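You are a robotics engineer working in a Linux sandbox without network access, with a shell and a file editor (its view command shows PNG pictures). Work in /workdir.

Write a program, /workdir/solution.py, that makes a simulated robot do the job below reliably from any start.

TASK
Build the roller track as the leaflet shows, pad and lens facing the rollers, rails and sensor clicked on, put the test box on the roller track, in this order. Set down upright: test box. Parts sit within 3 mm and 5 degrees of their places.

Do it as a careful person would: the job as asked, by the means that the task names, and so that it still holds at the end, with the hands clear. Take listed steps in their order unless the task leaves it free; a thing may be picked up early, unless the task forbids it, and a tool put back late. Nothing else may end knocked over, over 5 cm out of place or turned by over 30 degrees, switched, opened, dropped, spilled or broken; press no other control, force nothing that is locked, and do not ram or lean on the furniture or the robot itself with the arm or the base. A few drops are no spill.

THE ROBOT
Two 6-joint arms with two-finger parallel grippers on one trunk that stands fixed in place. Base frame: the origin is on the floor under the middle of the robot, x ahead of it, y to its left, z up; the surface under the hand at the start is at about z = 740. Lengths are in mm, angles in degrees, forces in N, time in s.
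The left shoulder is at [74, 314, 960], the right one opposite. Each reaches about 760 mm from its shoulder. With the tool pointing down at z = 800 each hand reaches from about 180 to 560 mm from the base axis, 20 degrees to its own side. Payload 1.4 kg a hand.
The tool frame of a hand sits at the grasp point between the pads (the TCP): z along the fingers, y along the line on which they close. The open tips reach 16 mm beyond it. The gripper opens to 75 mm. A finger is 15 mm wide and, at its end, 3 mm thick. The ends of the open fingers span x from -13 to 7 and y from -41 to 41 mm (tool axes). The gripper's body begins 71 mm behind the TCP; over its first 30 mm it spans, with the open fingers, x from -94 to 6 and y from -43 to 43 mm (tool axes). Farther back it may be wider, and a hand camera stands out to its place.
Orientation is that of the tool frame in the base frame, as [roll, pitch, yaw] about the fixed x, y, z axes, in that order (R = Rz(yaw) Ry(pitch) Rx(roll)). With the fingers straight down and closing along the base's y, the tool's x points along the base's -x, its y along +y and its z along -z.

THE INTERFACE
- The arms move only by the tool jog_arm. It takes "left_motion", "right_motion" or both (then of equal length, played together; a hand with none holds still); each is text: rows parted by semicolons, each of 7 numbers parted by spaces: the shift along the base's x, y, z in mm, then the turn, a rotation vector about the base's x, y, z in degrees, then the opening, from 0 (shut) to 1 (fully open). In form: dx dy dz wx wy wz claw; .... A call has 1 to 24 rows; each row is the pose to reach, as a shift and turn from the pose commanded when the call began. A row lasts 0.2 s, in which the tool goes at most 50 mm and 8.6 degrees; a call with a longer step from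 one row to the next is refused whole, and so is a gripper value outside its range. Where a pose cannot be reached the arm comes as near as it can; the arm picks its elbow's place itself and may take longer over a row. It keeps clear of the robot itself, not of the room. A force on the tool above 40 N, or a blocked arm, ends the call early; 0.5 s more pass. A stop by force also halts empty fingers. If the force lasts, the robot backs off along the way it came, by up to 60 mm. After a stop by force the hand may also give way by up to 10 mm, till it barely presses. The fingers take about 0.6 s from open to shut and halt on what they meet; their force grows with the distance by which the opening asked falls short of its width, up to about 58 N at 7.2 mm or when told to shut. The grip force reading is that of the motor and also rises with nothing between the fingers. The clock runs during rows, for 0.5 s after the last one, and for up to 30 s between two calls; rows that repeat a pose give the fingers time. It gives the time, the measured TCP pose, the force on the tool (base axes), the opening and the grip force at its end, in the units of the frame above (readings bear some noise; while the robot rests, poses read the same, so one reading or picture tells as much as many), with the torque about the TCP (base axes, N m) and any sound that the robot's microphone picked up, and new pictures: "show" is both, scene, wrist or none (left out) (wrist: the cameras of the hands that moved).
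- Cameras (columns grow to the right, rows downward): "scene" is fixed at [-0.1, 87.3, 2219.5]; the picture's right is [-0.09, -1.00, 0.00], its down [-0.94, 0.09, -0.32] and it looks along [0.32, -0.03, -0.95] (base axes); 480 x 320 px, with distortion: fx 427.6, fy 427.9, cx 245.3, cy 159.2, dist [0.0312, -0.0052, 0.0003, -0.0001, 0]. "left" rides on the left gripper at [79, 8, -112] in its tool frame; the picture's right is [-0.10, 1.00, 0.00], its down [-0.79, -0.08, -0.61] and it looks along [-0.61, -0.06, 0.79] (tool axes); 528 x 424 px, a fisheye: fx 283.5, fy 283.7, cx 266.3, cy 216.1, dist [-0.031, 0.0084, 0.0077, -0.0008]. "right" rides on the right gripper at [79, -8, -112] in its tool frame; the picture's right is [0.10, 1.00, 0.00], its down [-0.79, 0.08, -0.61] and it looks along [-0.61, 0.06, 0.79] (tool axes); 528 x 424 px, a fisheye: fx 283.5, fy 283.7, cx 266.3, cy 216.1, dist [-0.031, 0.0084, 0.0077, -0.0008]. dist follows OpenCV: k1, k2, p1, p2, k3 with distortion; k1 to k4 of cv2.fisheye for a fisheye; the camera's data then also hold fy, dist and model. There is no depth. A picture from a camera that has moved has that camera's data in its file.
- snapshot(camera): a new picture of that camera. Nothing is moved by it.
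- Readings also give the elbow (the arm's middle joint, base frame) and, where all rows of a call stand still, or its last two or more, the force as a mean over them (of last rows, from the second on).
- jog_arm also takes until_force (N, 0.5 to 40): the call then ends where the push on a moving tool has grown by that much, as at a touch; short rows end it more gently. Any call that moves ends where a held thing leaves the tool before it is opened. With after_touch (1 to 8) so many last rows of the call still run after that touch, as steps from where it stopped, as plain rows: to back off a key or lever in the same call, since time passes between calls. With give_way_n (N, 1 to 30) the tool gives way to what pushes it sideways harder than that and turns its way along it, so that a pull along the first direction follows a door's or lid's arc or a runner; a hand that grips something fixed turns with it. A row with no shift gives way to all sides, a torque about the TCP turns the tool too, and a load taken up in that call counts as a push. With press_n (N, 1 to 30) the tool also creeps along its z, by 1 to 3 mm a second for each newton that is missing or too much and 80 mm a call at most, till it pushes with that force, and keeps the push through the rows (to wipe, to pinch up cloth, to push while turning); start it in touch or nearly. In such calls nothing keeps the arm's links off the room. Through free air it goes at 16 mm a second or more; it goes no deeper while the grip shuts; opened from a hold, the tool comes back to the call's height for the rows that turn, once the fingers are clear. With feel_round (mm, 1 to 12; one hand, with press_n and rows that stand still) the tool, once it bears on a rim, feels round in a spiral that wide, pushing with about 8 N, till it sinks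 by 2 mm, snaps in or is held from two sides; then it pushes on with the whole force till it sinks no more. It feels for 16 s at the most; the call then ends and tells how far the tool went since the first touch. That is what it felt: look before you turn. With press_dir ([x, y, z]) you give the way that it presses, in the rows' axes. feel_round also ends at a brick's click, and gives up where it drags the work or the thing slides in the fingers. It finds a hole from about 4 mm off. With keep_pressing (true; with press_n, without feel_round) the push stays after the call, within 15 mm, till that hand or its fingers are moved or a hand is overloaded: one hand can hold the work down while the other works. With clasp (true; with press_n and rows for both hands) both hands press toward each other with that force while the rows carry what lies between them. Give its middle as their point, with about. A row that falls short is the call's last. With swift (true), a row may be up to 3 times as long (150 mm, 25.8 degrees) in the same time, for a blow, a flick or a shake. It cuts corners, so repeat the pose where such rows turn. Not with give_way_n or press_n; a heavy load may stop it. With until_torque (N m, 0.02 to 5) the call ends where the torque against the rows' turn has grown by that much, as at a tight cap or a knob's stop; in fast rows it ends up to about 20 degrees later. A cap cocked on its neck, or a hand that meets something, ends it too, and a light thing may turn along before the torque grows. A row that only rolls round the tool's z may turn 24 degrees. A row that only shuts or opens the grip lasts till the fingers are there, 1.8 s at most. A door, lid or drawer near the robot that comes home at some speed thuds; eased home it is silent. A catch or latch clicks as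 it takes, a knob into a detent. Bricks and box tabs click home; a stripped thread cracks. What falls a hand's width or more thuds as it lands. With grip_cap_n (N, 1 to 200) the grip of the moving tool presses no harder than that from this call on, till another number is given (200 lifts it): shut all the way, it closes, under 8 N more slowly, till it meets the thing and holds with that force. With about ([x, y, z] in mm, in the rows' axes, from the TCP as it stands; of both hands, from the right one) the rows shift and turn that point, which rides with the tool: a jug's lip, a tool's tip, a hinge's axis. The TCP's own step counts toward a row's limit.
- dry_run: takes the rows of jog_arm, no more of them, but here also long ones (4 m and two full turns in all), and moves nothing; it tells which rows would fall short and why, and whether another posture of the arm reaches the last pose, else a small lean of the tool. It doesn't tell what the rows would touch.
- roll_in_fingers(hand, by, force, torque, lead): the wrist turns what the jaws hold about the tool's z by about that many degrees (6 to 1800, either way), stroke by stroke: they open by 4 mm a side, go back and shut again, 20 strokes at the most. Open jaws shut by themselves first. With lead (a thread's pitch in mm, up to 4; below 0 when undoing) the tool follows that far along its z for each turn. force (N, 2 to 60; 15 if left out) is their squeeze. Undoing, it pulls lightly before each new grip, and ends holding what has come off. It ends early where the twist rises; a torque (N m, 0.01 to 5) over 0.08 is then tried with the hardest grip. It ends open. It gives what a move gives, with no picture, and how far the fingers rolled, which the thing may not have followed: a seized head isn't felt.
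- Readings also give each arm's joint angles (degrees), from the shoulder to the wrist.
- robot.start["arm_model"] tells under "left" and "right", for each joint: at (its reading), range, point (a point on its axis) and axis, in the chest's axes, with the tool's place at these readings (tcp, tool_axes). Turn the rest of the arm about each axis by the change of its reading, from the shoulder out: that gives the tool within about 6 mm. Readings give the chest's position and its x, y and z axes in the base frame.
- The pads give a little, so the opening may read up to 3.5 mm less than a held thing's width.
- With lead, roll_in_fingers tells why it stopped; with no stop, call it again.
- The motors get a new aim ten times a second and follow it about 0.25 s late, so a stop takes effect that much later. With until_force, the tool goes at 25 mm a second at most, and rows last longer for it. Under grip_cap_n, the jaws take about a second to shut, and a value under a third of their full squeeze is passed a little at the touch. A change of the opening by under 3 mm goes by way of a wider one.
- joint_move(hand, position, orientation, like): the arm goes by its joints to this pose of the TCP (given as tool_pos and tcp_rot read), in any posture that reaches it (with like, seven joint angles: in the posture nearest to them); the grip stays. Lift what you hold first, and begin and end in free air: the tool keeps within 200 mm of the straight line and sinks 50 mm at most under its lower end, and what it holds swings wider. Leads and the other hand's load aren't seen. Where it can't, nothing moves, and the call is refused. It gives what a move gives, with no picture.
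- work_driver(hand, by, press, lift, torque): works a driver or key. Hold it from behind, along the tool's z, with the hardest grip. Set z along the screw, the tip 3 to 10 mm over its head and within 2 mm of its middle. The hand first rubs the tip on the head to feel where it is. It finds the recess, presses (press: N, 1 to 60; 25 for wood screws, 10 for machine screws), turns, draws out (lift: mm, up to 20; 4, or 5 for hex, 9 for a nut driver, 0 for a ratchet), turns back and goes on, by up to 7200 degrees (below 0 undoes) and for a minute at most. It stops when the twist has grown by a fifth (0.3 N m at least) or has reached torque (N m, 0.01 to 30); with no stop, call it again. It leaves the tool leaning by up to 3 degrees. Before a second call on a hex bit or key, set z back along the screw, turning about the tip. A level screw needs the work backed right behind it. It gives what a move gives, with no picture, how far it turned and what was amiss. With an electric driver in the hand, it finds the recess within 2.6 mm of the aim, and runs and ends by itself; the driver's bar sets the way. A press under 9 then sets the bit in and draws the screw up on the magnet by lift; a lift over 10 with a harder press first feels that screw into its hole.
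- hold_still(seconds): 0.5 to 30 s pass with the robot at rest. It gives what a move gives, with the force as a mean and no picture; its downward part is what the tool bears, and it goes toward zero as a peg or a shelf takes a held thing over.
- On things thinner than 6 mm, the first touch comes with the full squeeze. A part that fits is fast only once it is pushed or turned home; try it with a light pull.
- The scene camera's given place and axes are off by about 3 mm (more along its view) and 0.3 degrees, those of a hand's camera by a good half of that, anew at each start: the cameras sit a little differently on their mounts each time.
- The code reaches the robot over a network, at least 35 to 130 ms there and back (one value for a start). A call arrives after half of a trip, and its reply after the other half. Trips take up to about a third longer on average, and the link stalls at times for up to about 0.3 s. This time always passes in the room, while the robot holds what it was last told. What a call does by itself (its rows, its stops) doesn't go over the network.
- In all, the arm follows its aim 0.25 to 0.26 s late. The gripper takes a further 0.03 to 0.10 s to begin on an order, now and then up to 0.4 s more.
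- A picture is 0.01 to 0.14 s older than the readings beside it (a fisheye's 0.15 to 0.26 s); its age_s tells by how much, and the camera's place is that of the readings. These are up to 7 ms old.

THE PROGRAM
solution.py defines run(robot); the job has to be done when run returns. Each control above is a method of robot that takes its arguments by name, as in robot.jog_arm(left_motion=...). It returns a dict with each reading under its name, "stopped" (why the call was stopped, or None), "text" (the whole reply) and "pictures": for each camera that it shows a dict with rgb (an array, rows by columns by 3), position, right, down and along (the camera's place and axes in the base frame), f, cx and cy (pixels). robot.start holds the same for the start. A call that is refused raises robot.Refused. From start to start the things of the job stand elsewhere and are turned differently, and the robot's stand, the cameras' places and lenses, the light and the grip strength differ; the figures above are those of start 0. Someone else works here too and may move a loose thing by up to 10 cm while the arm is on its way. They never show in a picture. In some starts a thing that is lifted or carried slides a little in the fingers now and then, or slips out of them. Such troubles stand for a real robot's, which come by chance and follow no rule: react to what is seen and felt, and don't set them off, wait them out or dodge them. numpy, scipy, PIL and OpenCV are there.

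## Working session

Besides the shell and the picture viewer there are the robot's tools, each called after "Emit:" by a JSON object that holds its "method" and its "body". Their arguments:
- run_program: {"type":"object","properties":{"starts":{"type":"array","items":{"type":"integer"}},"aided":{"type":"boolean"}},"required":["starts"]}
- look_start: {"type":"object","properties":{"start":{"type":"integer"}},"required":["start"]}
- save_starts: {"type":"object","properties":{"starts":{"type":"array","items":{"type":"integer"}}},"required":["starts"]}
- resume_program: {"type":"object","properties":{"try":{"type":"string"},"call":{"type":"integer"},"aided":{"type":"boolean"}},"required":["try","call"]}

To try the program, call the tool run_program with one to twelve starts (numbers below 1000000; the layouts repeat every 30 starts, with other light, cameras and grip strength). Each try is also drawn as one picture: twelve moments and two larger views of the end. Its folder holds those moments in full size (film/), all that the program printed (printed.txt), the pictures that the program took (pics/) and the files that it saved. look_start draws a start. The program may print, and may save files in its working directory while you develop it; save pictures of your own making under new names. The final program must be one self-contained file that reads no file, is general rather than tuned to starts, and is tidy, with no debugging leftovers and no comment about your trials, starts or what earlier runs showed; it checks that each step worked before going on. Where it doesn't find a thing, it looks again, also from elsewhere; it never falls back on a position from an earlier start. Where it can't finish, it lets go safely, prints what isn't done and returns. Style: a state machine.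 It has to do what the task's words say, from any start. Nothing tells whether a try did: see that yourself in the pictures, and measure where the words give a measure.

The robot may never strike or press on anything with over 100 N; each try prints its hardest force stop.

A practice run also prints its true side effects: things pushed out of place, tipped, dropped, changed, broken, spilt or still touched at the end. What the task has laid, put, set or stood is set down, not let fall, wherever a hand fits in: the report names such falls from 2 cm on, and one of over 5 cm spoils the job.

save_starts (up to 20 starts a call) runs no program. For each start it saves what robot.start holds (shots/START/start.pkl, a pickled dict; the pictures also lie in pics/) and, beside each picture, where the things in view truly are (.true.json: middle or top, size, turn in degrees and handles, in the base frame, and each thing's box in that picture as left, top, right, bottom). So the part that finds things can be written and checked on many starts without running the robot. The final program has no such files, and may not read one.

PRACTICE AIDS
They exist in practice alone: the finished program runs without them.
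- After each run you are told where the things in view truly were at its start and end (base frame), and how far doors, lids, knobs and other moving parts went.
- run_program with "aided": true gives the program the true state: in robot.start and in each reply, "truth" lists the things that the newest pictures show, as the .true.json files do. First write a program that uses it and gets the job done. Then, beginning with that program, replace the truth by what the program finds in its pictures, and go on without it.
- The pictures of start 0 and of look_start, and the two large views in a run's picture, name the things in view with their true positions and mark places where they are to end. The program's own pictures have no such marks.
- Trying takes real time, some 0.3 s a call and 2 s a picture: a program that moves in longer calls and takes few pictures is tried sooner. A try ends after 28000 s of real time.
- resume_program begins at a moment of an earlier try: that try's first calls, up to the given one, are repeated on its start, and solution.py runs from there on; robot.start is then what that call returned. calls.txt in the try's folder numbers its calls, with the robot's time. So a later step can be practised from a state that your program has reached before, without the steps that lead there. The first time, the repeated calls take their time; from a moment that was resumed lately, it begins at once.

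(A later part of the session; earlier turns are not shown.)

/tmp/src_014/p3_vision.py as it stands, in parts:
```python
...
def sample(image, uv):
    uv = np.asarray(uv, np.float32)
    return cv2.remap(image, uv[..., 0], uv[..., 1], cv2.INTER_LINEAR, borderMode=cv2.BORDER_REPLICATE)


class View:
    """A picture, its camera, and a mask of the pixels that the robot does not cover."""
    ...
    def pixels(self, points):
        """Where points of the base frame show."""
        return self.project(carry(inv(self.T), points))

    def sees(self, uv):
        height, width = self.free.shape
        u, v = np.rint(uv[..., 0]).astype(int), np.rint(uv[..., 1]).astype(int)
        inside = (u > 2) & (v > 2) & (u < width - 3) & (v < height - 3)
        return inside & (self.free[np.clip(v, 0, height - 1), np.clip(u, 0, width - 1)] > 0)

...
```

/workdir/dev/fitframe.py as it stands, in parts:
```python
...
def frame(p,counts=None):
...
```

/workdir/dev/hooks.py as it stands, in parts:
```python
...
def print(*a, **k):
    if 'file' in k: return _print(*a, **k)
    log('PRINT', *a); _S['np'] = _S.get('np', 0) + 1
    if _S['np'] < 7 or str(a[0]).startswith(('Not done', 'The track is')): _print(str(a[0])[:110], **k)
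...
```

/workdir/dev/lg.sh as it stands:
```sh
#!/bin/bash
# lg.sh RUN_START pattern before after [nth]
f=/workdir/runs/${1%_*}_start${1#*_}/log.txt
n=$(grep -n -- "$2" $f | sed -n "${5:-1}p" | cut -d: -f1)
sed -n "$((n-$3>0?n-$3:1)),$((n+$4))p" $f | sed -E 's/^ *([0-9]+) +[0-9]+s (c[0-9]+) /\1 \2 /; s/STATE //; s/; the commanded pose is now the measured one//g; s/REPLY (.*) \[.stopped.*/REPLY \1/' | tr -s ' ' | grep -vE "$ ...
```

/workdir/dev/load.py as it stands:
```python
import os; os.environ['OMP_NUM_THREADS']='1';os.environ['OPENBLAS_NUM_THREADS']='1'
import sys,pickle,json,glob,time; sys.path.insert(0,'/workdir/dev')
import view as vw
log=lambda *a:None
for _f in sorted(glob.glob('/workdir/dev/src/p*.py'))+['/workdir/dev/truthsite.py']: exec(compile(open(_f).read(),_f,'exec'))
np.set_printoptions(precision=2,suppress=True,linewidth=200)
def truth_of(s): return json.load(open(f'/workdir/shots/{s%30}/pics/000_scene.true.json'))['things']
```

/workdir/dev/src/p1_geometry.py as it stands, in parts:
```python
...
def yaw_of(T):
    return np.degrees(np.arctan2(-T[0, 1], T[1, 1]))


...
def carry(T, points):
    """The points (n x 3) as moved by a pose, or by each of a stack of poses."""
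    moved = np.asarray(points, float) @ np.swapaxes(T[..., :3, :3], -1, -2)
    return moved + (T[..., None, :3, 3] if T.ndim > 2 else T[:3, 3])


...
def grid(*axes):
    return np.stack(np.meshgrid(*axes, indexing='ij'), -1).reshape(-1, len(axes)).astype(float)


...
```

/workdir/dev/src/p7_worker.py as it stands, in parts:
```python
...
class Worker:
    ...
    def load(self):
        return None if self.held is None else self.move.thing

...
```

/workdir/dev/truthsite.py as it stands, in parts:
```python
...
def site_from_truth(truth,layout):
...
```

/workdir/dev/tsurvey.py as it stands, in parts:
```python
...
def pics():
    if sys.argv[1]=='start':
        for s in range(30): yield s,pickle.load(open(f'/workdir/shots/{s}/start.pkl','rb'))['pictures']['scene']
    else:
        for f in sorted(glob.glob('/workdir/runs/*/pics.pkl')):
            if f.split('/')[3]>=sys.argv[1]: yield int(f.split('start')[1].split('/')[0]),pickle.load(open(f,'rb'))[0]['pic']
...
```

View /tmp/a.png

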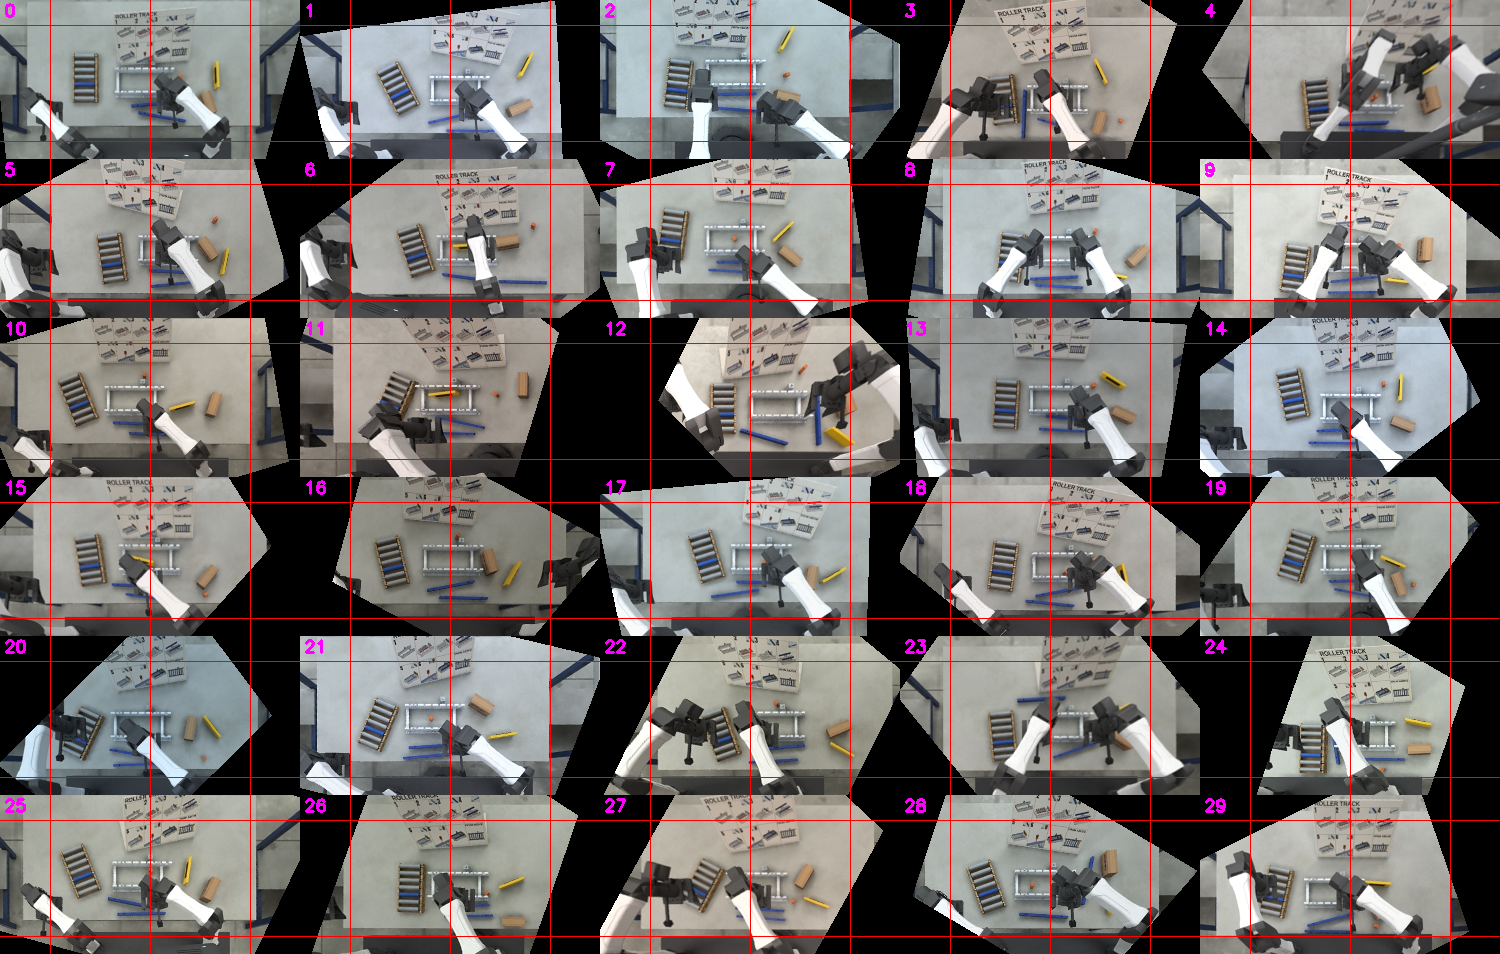

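```bash
cd /workdir/dev; cat truthsite.py; cat > t.py <<'E'
from thand import *
for s in range(0,30):
    st=pickle.load(open(f'/workdir/shots/{s}/start.pkl','rb'))
    site=site_from_truth(truth_of(s),s)
    v=View(st['pictures']['scene'])
    xs=np.arange(100,400,2.);ys=np.arange(-550,550,10.)+site.frame[1,3]
    uv=v.pixels(grid(xs,ys,[740]).reshape(len(xs),len(ys),3))
    im=sample(v.smooth,uv).mean(2); ok=v.sees(uv)
    g=np.where(ok[2:]&ok[:-2],im[2:]-im[:-2],0); pr=np.percentile(g,65,axis=1)
    P=np.vstack([carry(t.T,t.kind.skin) for t in site.things])[:,:2]-site.frame[:2,3]
    print(s,site.frame[:2,3],round(yaw_of(site.frame)),'edge',xs[1:-1][pr.argmax()],xs[1:-1][pr.argmax()]-site.frame[0,3],round(pr.max()),P.min(0),P.max(0))
E
python3 t.py
```

```text
LEAF=__import__('pickle').load(open('/workdir/dev/leaf.pkl','rb'))
KINDS={k.name:k for k in GRASPS}
def leaflet_pose(x,y,yaw):
    # card axes: x across, y up the slant, z toward the reader
    return flat(x,y,yaw)@pose((0,-96,0))@turn(x=55)
def site_from_truth(truth,layout):
    things=[];cr=None
    for o in truth:
        n=o['name']
        if n=='roller track': fr=flat(*o['top'][:2],o['yaw'])
        elif n in KINDS:
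            k=KINDS[n];T=flat(*o['centre'][:2],o['yaw']+(90 if k.round else 0),o['centre'][2])
            if k is STOP: T=T@pose((2,0,0))
            things.append(Thing(k,T))
        elif n=='roller cradle': cr=flat(*o['centre'][:2],o['yaw']+90)
    if cr is None:
        r=[t for t in things if t.kind.round];b=[t for t in r if t.kind is BRAKE][0]
        cr=b.T@pose((42*np.sign(b.T[0,0]),0,-26))
    things=[t for t in things if not t.kind.round]
    things+=[Thing(BRAKE if i==2 else ROLLER,cr@pose((x*np.sign(cr[0,0]),0,26))) for i,x in enumerate(SLOT_X)]
    s=Site(); s.frame,s.cradle,s.leaflet,s.things=fr,cr,leaflet_pose(*LEAF[layout]),things; return s
0 [505.  59.] -90 edge 248.0 -257.0 33 [-235.2  -447.56] [166.5 387. ]
1 [455. -41.] -90 edge 206.0 -249.0 37 [-249.   -442.45] [210.28 459.43]
2 [555. 109.] -90 edge 300.0 -255.0 26 [-227.18 -381.12] [266.68 384.51]
3 [405. -41.] -90 edge 158.0 -247.0 23 [-231.57 -392.77] [225.16 378.51]
4 [405. -91.] -90 edge 212.0 -193.0 31 [-206.88 -396.8 ] [168.45 361.2 ]
5 [455. -91.] -90 edge 196.0 -259.0 35 [-220.6  -362.93] [189.18 392.05]
6 [455. -91.] -90 edge 196.0 -259.0 41 [-201.88 -483.57] [151.04 387.35]
7 [505. 109.] -90 edge 256.0 -249.0 35 [-196.32 -397.25] [181.11 419.79]
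8 [455. -41.] -90 edge 196.0 -259.0 35 [-227.32 -527.12] [122.67 350.79]
9 [405.   9.] -90 edge 170.0 -235.0 35 [-218.44 -468.79] [102.59 392.05]
10 [505. 109.] -90 edge 250.0 -255.0 34 [-211.88 -519.57] [156.52 423.24]
11 [505.   9.] -90 edge 254.0 -251.0 28 [-208.44 -478.59] [149.03 406.14]
12 [ 455. -141.] -90 edge 202.0 -253.0 55 [-230.48 -422.22] [228.52 362.  ]
13 [505. -41.] -90 edge 250.0 -255.0 29 [-192.32 -454.48] [154.58 353.54]
14 [455.   9.] -90 edge 206.0 -249.0 37 [-216.44 -384.64] [226.87 408.7 ]
15 [505.   9.] -90 edge 246.0 -259.0 27 [-249.42 -407.7 ] [141.62 413.05]
16 [505.   9.] -90 edge 244.0 -261.0 36 [-232.44 -404.01] [152.77 424.02]
17 [505. -41.] -90 edge 252.0 -253.0 34 [-229.42 -499.07] [ 76.59 402.9 ]
18 [455. -41.] -90 edge 204.0 -251.0 41 [-236.6 -399.3] [151.11 394.79]
19 [505.   9.] -90 edge 250.0 -255.0 32 [-237.58 -390.19] [167.17 400.35]
20 [455.  59.] -90 edge 206.0 -249.0 30 [-239.88 -473.23] [103.65 443.85]
21 [505. 109.] -90 edge 252.0 -253.0 31 [-242.18 -486.08] [128.1  419.14]
22 [ 455. -141.] -90 edge 202.0 -253.0 31 [-219.32 -467.07] [136.37 400.37]
23 [455. -41.] -90 edge 196.0 -259.0 30 [-213.68 -424.87] [181.32 393.88]
24 [405. -91.] -90 edge 158.0 -247.0 48 [-215.16 -397.86] [114.45 354.8 ]
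25 [505.  59.] -90 edge 254.0 -251.0 39 [-230.44 -467.12] [180.15 444.24]
26 [455. -41.] -90 edge 202.0 -253.0 29 [-238.59 -400.43] [126.16 327.8 ]
27 [455. -41.] -90 edge 198.0 -257.0 27 [-203.75 -431.85] [150.76 424.17]
28 [455.  59.] -90 edge 202.0 -253.0 50 [-197.75 -419.79] [181.59 419.35]
29 [405. 109.] -90 edge 170.0 -235.0 35 [-235.44 -337.27] [152.2  408.87]
```

```bash
cd /workdir/dev; grep -nE "PRINT|approach photo|hemmed|CRASH" ../runs/018_start46/log.txt | cut -c1-220 | head -30; X='fit n|colour' ./lg.sh 018_46 "approach photo" 0 25
```

```text
295:  340  815s c213 p52    hemmed test box 5 False
296:  340  835s c213 p52    hemmed photo sensor 78 73
341:  416  988s c247 p60 PRINT find_pins: the rail does not find its pins
517:  594 1377s c359 p87 STATE approach photo sensor right via [646.6 -38.3 765. ] [ 490. -350.  765.] tool [ 0.6  0.3 -0.8] [ 0.3  0.4 -0.9] grasp [ 0.  0. 18.] [-0.5  0.  -0.9]
557:  625 1420s c372 p90 PRINT grasp: the photo sensor is not where it was
573:  634 1444s c377 p91 STATE approach photo sensor right via [650.8 -40.5 765. ] [ 490. -350.  765.] tool [ 0.6  0.3 -0.7] [ 0.3  0.5 -0.8] grasp [ 0.  0. 18.] [-0.6  0.  -0.8]
600:  655 1467s c384 p93 PRINT grasp: the photo sensor is not where it was
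616:  665 1503s c389 p94 STATE approach photo sensor right via [650.5 -40.5 765. ] [ 490. -350.  765.] tool [ 0.6  0.3 -0.7] [ 0.3  0.5 -0.8] grasp [ 0.  0. 18.] [-0.6  0.  -0.8]
643:  688 1533s c396 p96 PRINT grasp: the photo sensor is not where it was
659:  699 1561s c401 p97 STATE approach photo sensor right via [651.2 -40.2 765. ] [ 490. -350.  765.] tool [ 0.6  0.3 -0.7] [ 0.3  0.5 -0.8] grasp [ 0.  0. 18.] [-0.6  0.  -0.8]
686:  722 1587s c408 p99 PRINT grasp: the photo sensor is not where it was
702:  733 1612s c413 p100 STATE approach photo sensor right via [650.5 -40.3 765. ] [ 490. -350.  765.] tool [ 0.6  0.3 -0.7] [ 0.3  0.5 -0.8] grasp [ 0.  0. 18.] [-0.6  0.  -0.8]
729:  757 1638s c420 p102 PRINT grasp: the photo sensor is not where it was
745:  766 1663s c425 p103 STATE approach photo sensor right via [651.2 -40.3 765. ] [ 390. -450.  765.] tool [ 0.6  0.2 -0.8] [-0.3 -0.5 -0.8] grasp [ 0.  0. 18.] [ 0.  -0.6 -0.8]
758:  785 1679s c429 p104 PRINT approach: the photo sensor is not where it was
774:  796 1703s c434 p105 STATE approach photo sensor right via [650.7 -40.3 765. ] [ 490. -350.  765.] tool [ 0.6  0.2 -0.7] [ 0.3  0.5 -0.8] grasp [ 0.  0. 18.] [-0.6  0.  -0.8]
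801:  820 1727s c441 p107 PRINT grasp: the photo sensor is not where it was
817:  829 1750s c446 p108 STATE approach photo sensor right via [651.1 -40.3 765. ] [ 390. -450.  765.] tool [ 0.6  0.2 -0.8] [-0.3 -0.5 -0.8] grasp [ 0.  0. 18.] [ 0.  -0.6 -0.8]
843:  855 1773s c454 p110 PRINT grasp: the photo sensor is not where it was
859:  864 1795s c459 p111 STATE approach photo sensor right via [651.6 -40.  765. ] [ 390. -450.  765.] tool [ 0.6  0.2 -0.8] [-0.3 -0.5 -0.8] grasp [ 0.  0. 18.] [ 0.  -0.6 -0.8]
885:  893 1822s c469 p113 PRINT grasp: the photo sensor is not where it was
901:  905 1847s c475 p114 STATE approach photo sensor right via [651.4 -40.1 765. ] [ 490. -350.  765.] tool [ 0.6  0.3 -0.7] [ 0.3  0.5 -0.8] grasp [ 0.  0. 18.] [-0.6  0.  -0.8]
928:  929 1871s c482 p116 PRINT grasp: the photo sensor is not where it was
944:  939 1893s c487 p117 STATE approach photo sensor right via [651.2 -40.1 765. ] [ 490. -350.  765.] tool [ 0.6  0.1 -0.8] [ 0.3  0.4 -0.9] grasp [ 0.  0. 18.] [-0.5  0.  -0.9]
973:  967 1920s c498 p120 PRINT grasp: the photo sensor is not where it was
989:  978 1943s c503 p121 STATE approach photo sensor right via [648.7 -38.8 765. ] [ 490. -350.  765.] tool [ 0.6  0.3 -0.8] [ 0.3  0.4 -0.9] grasp [0. 0. 9.] [-0.5  0.  -0.9]
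1016: 1007 1967s c512 p123 PRINT grasp: the photo sensor is not where it was
1032: 1017 1989s c517 p124 STATE approach photo sensor right via [651.4 -40.3 765. ] [ 390. -450.  765.] tool [ 0.6  0.2 -0.8] [-0.3 -0.5 -0.8] grasp [ 0.  0. 18.] [ 0.  -0.6 -0.8]
1060: 1045 2013s c527 p126 PRINT grasp: the photo sensor is not where it was
1076: 1057 2038s c532 p127 STATE approach photo sensor right via [651.3 -40.5 765. ] [ 390. -450.  765.] tool [ 0.6  0.2 -0.8] [-0.3 -0.5 -0.8] grasp [ 0.  0. 18.] [ 0.  -0.6 -0.8]
594 c359 p87 approach photo sensor right via [646.6 -38.3 765. ] [ 490. -350. 765.] tool [ 0.6 0.3 -0.8] [ 0.3 0.4 -0.9] grasp [ 0. 0. 18.] [-0.5 0. -0.9]
611 c363 p88 facing [1.35 0.05 0.08 0.01]
611 c363 p88 grasp
619 c368 p89 facing [ 1.15 -0.09 -0.1 -0.01]
```

```bash
cd /workdir/dev; N=1 python3 pp.py 018_46:88 018_46:89 018_46:90; sed -n 517,557p ../runs/018_start46/log.txt | cut -c14-150 | tr -s ' '
```

```text
359 p87 STATE approach photo sensor right via [646.6 -38.3 765. ] [ 490. -350. 765.] tool [ 0.6 0.3 -0.8] [ 0.3 0.4 -0.9] grasp [ 0. 
363 p88 colour 0.12 [68. 18.] -94
363 p88 fit n412 0.81 of 129 [ 4.5 1.7 -0.8 -0.2 0. 0.7]
363 p88 fit n412 0.28 of 231 [41. 6.5 4.7 0.7 0.1 -4.4]
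363 p88 fit n412 0.35 of 232 [29.2 0.5 0.3 1. 0.1 19. ]
363 p88 fit n412 0.37 of 233 [30.6 0.6 0.4 0.7 0.1 2.7]
363 p88 fit n412 0.28 of 231 [39. 5.2 6.4 0.5 -0.1 5.2]
363 p88 fit n412 0.81 of 129 [ 0. 0. -0.8 -0.2 -0. 0.1]
363 p88 fit n412 0.55 of 190 [-3.9 -0.9 4.4 -0.4 -0.2 -0.5]
363 p88 fit n412 0.58 of 181 [-0.2 -0.1 -0.7 -0.3 0. -0.6]
363 p88 fit n412 0.51 of 131 [-1.6 -0.2 2.7 -0. -0. -0.4]
363 p88 facing [1.35 0.05 0.08 0.01]
363 p88 colour orange 0.87 68
363 p88 STATE grasp
368 p89 fit n412 0.55 of 97 [ 6.9 1.2 -1.7 -0.1 0.3 -1.7]
368 p89 colour 0.04 [-67. -67.] 31
368 p89 fit n412 0.54 of 97 [ 6.5 1.1 -1.5 -0. 0.2 -1.4]
368 p89 fit n412 0.00 of 0 [-0. -0. -0. -0. 0. 0.]
368 p89 fit n412 0.00 of 0 [ 0. 0. -0. -0. 0. -0.]
368 p89 fit n412 0.00 of 0 [-0. 0. 0. -0. 0. -0.]
368 p89 fit n412 0.00 of 0 [ 0. 0. 0. -0. 0. 0.]
368 p89 fit n412 0.55 of 97 [ 1.2 0.3 -2.1 -0.1 0.3 -0.8]
368 p89 fit n412 0.41 of 143 [ 7.5 -1.3 -2.4 -0.2 0.3 19.8]
368 p89 fit n412 0.40 of 139 [ 2.7 0.7 -2.8 -0.2 0.3 -1.3]
368 p89 fit n412 0.49 of 97 [ 2.5 -1.6 -2.5 -0.1 0.2 -2.3]
368 p89 facing [ 1.15 -0.09 -0.1 -0.01]
368 p89 colour orange 0.48 42
368 p89 hover [ 1.1 0.9 -9.6 -1.6 0.1 -1.6]
372 p90 fit n412 0.25 of 122 [ 44.5 -18.5 4.8 -0. -0. 0. ]
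372 p90 colour 0.04 [-80. -94.] 4
372 p90 fit n412 0.24 of 133 [ 45.5 -10.4 4.9 0. -0.1 1.5]
372 p90 fit n412 0.00 of 0 [ 0. 0. 0. 0. -0. 0.]
372 p90 fit n412 0.00 of 0 [ 0. 0. -0. -0. -0. -0.]
372 p90 fit n412 0.00 of 0 [ 0. 0. 0. 0. -0. 0.]
372 p90 fit n412 0.00 of 0 [-0. 0. 0. 0. -0. 0.]
372 p90 fit n412 0.36 of 118 [ 11. -12.9 3.9 -0.1 -0.2 -1.1]
372 p90 fit n412 0.36 of 196 [ 11.3 -12.8 5.3 -0.3 0.4 8.2]
372 p90 fit n412 0.29 of 181 [ 16.7 -13.6 3.1 0. -0. -3. ]
372 p90 fit n412 0.34 of 127 [ 16.1 -10. 2.8 0.2 -0.3 -6.7]
372 p90 facing [-0.14 -0.14 -0.21 -0.16]
372 p90 PRINT grasp: the photo sensor is not where it was
```

View /tmp/a.png

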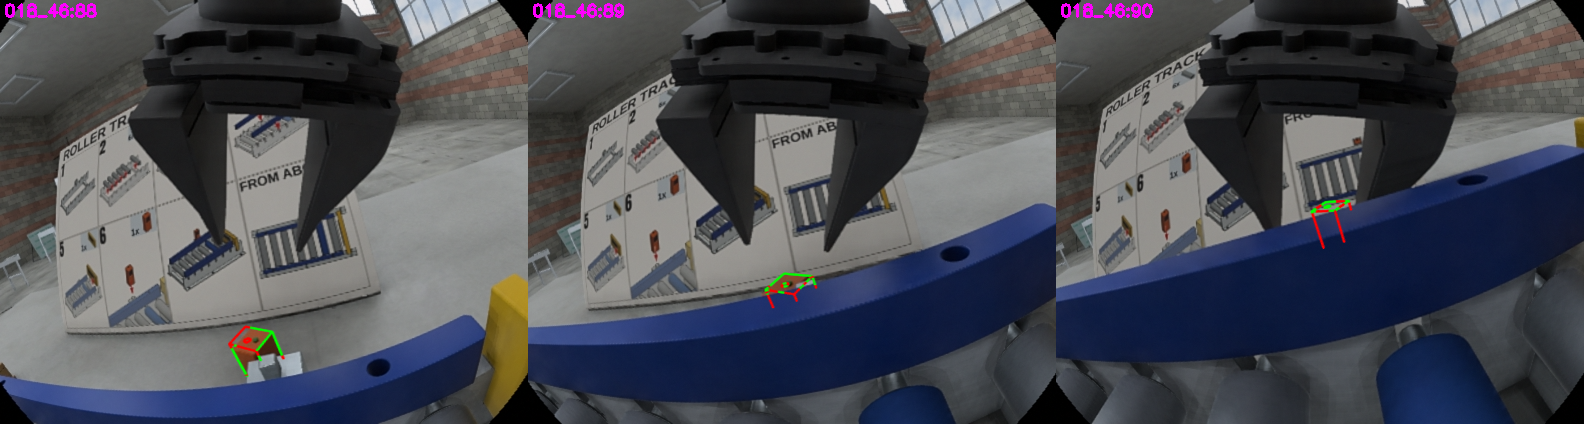

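```bash
cd /workdir/dev; grep -nE "PRINT|approach guide" ../runs/018_start49/log.txt | cut -c1-220 | head; W=140 ./lg.sh 018_49 "not seen in the hand" 22 26; cat tfeet.py
```

```text
304:  350  842s c221 p54 STATE approach guide rail left seat [382. -20. 753.] [574.8   5.9 811. ] tool [ 0.  -0.8 -0.6] [-0.  -0.8 -0.6] grasp [-45.   0.   8.] [ 0.8  0.  -0.6]
321:  375  887s c238 p58 PRINT bring: the guide rail is not seen in the hand
326:  381  901s c243 p59 PRINT bring: the guide rail is not seen in the hand
331:  387  914s c248 p60 PRINT bring: the guide rail is not seen in the hand
349:  411  958s c262 p62 STATE approach guide rail left seat [305. -48. 753.] [574.8   5.9 811. ] tool [-0.1 -0.5 -0.9] [-0.  -0.5 -0.9] grasp [-90.   0.   8.] [ 0.5  0.  -0.9]
402:  463 1083s c298 p71 STATE approach guide rail left seat [299.5 459.4 753. ] [440.8   5.9 811. ] tool [ 0.   0.1 -1. ] [-0.  -0.1 -1. ] grasp [-30.   0.   8.] [ 0.1  0.  -1. ]
705:  749 1637s c493 p122 PRINT The track is built and the test box is on it.
350 c221 p54 fit n178 0.86 of 96 [ 0.3 -0.4 -0.6 0.4 0. -0.3]
350 c221 p54 colour blue 1.0 128
350 c221 p54 judge
350 c221 p54 seated [ 0. -0.4 0. 0. 0. 0. ]
350 c221 p54 choose
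350 c221 p54 approach guide rail left seat [382. -20. 753.] [574.8 5.9 811. ] tool [ 0. -0.8 -0.6] [-0. -0.8 -0.6] grasp [-45. 0. 8.] [ 0.8 
360 c225 p55 colour 0.61 [ 0. -48.] 0
360 c225 p55 fit n696 0.83 of 319 [ 0.4 -1.6 1.5 -0.3 0.5 0.3]
360 c225 p55 fit n696 0.77 of 327 [1.6 6.8 3.6 0.8 1.5 0. ]
360 c225 p55 colour blue 0.98 485
360 c225 p55 colour blue 0.84 588
360 c225 p55 grasp
364 c229 p56 fit n696 0.79 of 238 [-2.2 -3. 0.9 -1.3 -0.5 0.1]
364 c229 p56 colour blue 0.92 586
364 c229 p56 hover [-3.7 5.7 -3.2 -0.2 1.1 0.3]
366 c232 p57 fit n696 0.79 of 204 [ 0.1 -0. 0.1 0.2 -0.7 -0.1]
366 c232 p57 colour blue 0.97 591
366 c232 p57 hover [-0.6 1.3 -0.2 0.3 -0.3 -0.5]
369 c233 p57 down [-1.2 1.1 0.8 0. -0.2 0.1]
371 c235 p57 bring
375 c238 p58 fit n696 0.35 of 76 [-0.7 0.4 0.9 0.2 0.1 -0. ]
375 c238 p58 fit n696 0.73 of 42 [-0.2 0.6 1.8 0.1 1.8 -0. ]
375 c238 p58 PRINT bring: the guide rail is not seen in the hand
375 c238 p58 recover
377 c239 p58 bring
381 c243 p59 fit n696 0.28 of 83 [ 0.4 0.4 1.1 0.1 -0.5 0.1]
381 c243 p59 fit n696 0.70 of 46 [-0.2 0.6 1.7 0. 1.9 -0.1]
381 c243 p59 PRINT bring: the guide rail is not seen in the hand
381 c243 p59 recover
383 c244 p59 bring
387 c248 p60 fit n696 0.32 of 83 [ 0.2 0.3 1. 0.1 -0.5 0.1]
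387 c248 p60 fit n696 0.49 of 139 [ 6.9 1.3 -5.4 -0.4 -5.7 -0.4]
387 c248 p60 PRINT bring: the guide rail is not seen in the hand
387 c248 p60 recover
389 c249 p60 bring
400 c254 p61 fit n696 0.29 of 97 [-0.5 0.2 1. 0. -0.1 -0. ]
400 c254 p61 fit n696 0.65 of 96 [-14.3 0.2 -10.7 0. -8. -0. ]
400 c254 p61 colour blue 1.0 344
400 c254 p61 feet [ 1.6 -1.5 59.3] [-0. -1.4 85.4] turn [-1. -7.1 -0. ]
400 c254 p61 align
400 c254 p61 set_down
404 c256 p61 release
409 c259 p61 verify
411 c262 p62 colour 0.42 [10. -3.] -1
411 c262 p62 fit n696 0.86 of 226 [ 9.5 9.4 1.6 0.6 -0. -0.2]
411 c262 p62 fit n696 0.86 of 224 [-0.5 12. 1.6 0.6 0. 0.8]
411 c262 p62 colour blue 0.86 474
411 c262 p62 judge
411 c262 p62 seated [ 9.4 -9.5 0. 0. 0. -0.2]
# tfeet.py RUN_START from to : true offset of the target from its place, and the believed one (frame axes)
from load import *
r=sys.argv[1]; n,st=r.split('_'); P=pickle.load(open(f'/workdir/runs/{n}_start{st}/pics.pkl','rb'))
fr=[o for o in truth_of(int(st)%30) if o['name']=='roller track'][0]; F=flat(*fr['top'][:2],-90)
np.set_printoptions(precision=1,sign=' ')
for i in range(int(sys.argv[2]),int(sys.argv[3])+1):
    p=P[i]; s=p.get('state')
    if not s or s['target'] is None: continue
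    name=s['things'][s['target']][0]; G=F@inv(s['frame']); place=G@s['place']; tool=G@p['T']@inv(p['mount'])
    ref=tool@s['held'] if s['held'] is not None else G@s['things'][s['target']][1]
    o=min((o for o in p['truth'] if o['name']==name),key=lambda o:norm(o['centre']-ref[:3,3]),default=None)
    if o is None: print(i,'unseen'); continue
    c=np.array(o['centre'])
    print(i,p['step'],'true off',(c-place[:3,3])@F[:3,:3],'true in tool',carry(inv(tool),c),'held before',s['held'][:3,3] if s['held'] is not None else None,{k:v for k,v in o.items() if k in('turn','tilt','turn_deg')})
```

```bash
cd /workdir/dev; N=2 python3 pp.py 018_49:58 018_49:58:raw 018_49:61; python3 tfeet.py 018_49 57 62; python3 - <<'E'
import pickle
P=pickle.load(open('/workdir/runs/018_start49/pics.pkl','rb'))
for i in (57,58,60,61): print([o for o in P[i]['truth'] if o['name']=='guide rail'])
E
```

```text
57 grasp true off [  25. -194.  -58.] true in tool [ 6.5 -0.3 54.2] held before None {'tilt': 0}
58 bring true off [-3. -1. 38.] true in tool [-15.   -0.4  43.7] held before [-19.7  -0.   39.9] {'tilt': 4}
59 bring true off [-2.  3. 44.] true in tool [-13.9   1.5  42. ] held before [-19.7  -0.   39.9] {'tilt': 4}
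60 bring true off [-2.  1. 43.] true in tool [-13.9   1.2  42.3] held before [-19.7  -0.   39.9] {'tilt': 4}
61 bring true off [  2.  13.  40.] true in tool [-13.1 -11.   45.1] held before [-19.7  -0.   39.9] {'tilt': 7}
62 verify true off [-12.  22.   0.] true in tool [40.8 -7.9 91. ] held before None {'tilt': 0}
[{'name': 'guide rail', 'centre': [301.0, -45.0, 753.0], 'size': [286.0, 14.0, 26.0], 'yaw': 79.0, 'tilt': 0, 'foot_top_z': [740.0, 766.0]}, {'name': 'guide rail', 'centre': [378.0, -16.0, 753.0], 'size': [286.0, 14.0, 26.0], 'yaw': -89.0, 'tilt': 0, 'foot_top_z': [740.0, 766.0]}]
[{'name': 'guide rail', 'centre': [301.0, -45.0, 753.0], 'size': [286.0, 14.0, 26.0], 'yaw': 79.0, 'tilt': 0, 'foot_top_z': [740.0, 766.0]}, {'name': 'guide rail', 'centre': [571.0, 12.0, 849.0], 'size': [286.0, 14.0, 26.0], 'yaw': -90.0, 'tilt': 4, 'foot_top_z': [826.0, 873.0]}]
[{'name': 'guide rail', 'centre': [301.0, -45.0, 753.0], 'size': [286.0, 14.0, 26.0], 'yaw': 79.0, 'tilt': 0, 'foot_top_z': [740.0, 766.0]}, {'name': 'guide rail', 'centre': [573.0, 11.0, 854.0], 'size': [286.0, 14.0, 26.0], 'yaw': -90.0, 'tilt': 4, 'foot_top_z': [831.0, 877.0]}]
[{'name': 'guide rail', 'centre': [301.0, -45.0, 753.0], 'size': [286.0, 14.0, 26.0], 'yaw': 79.0, 'tilt': 0, 'foot_top_z': [740.0, 766.0]}, {'name': 'guide rail', 'centre': [300.0, 451.0, 793.0], 'size': [286.0, 14.0, 26.0], 'yaw': 89.0, 'tilt': 7, 'foot_top_z': [762.0, 824.0]}]
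```

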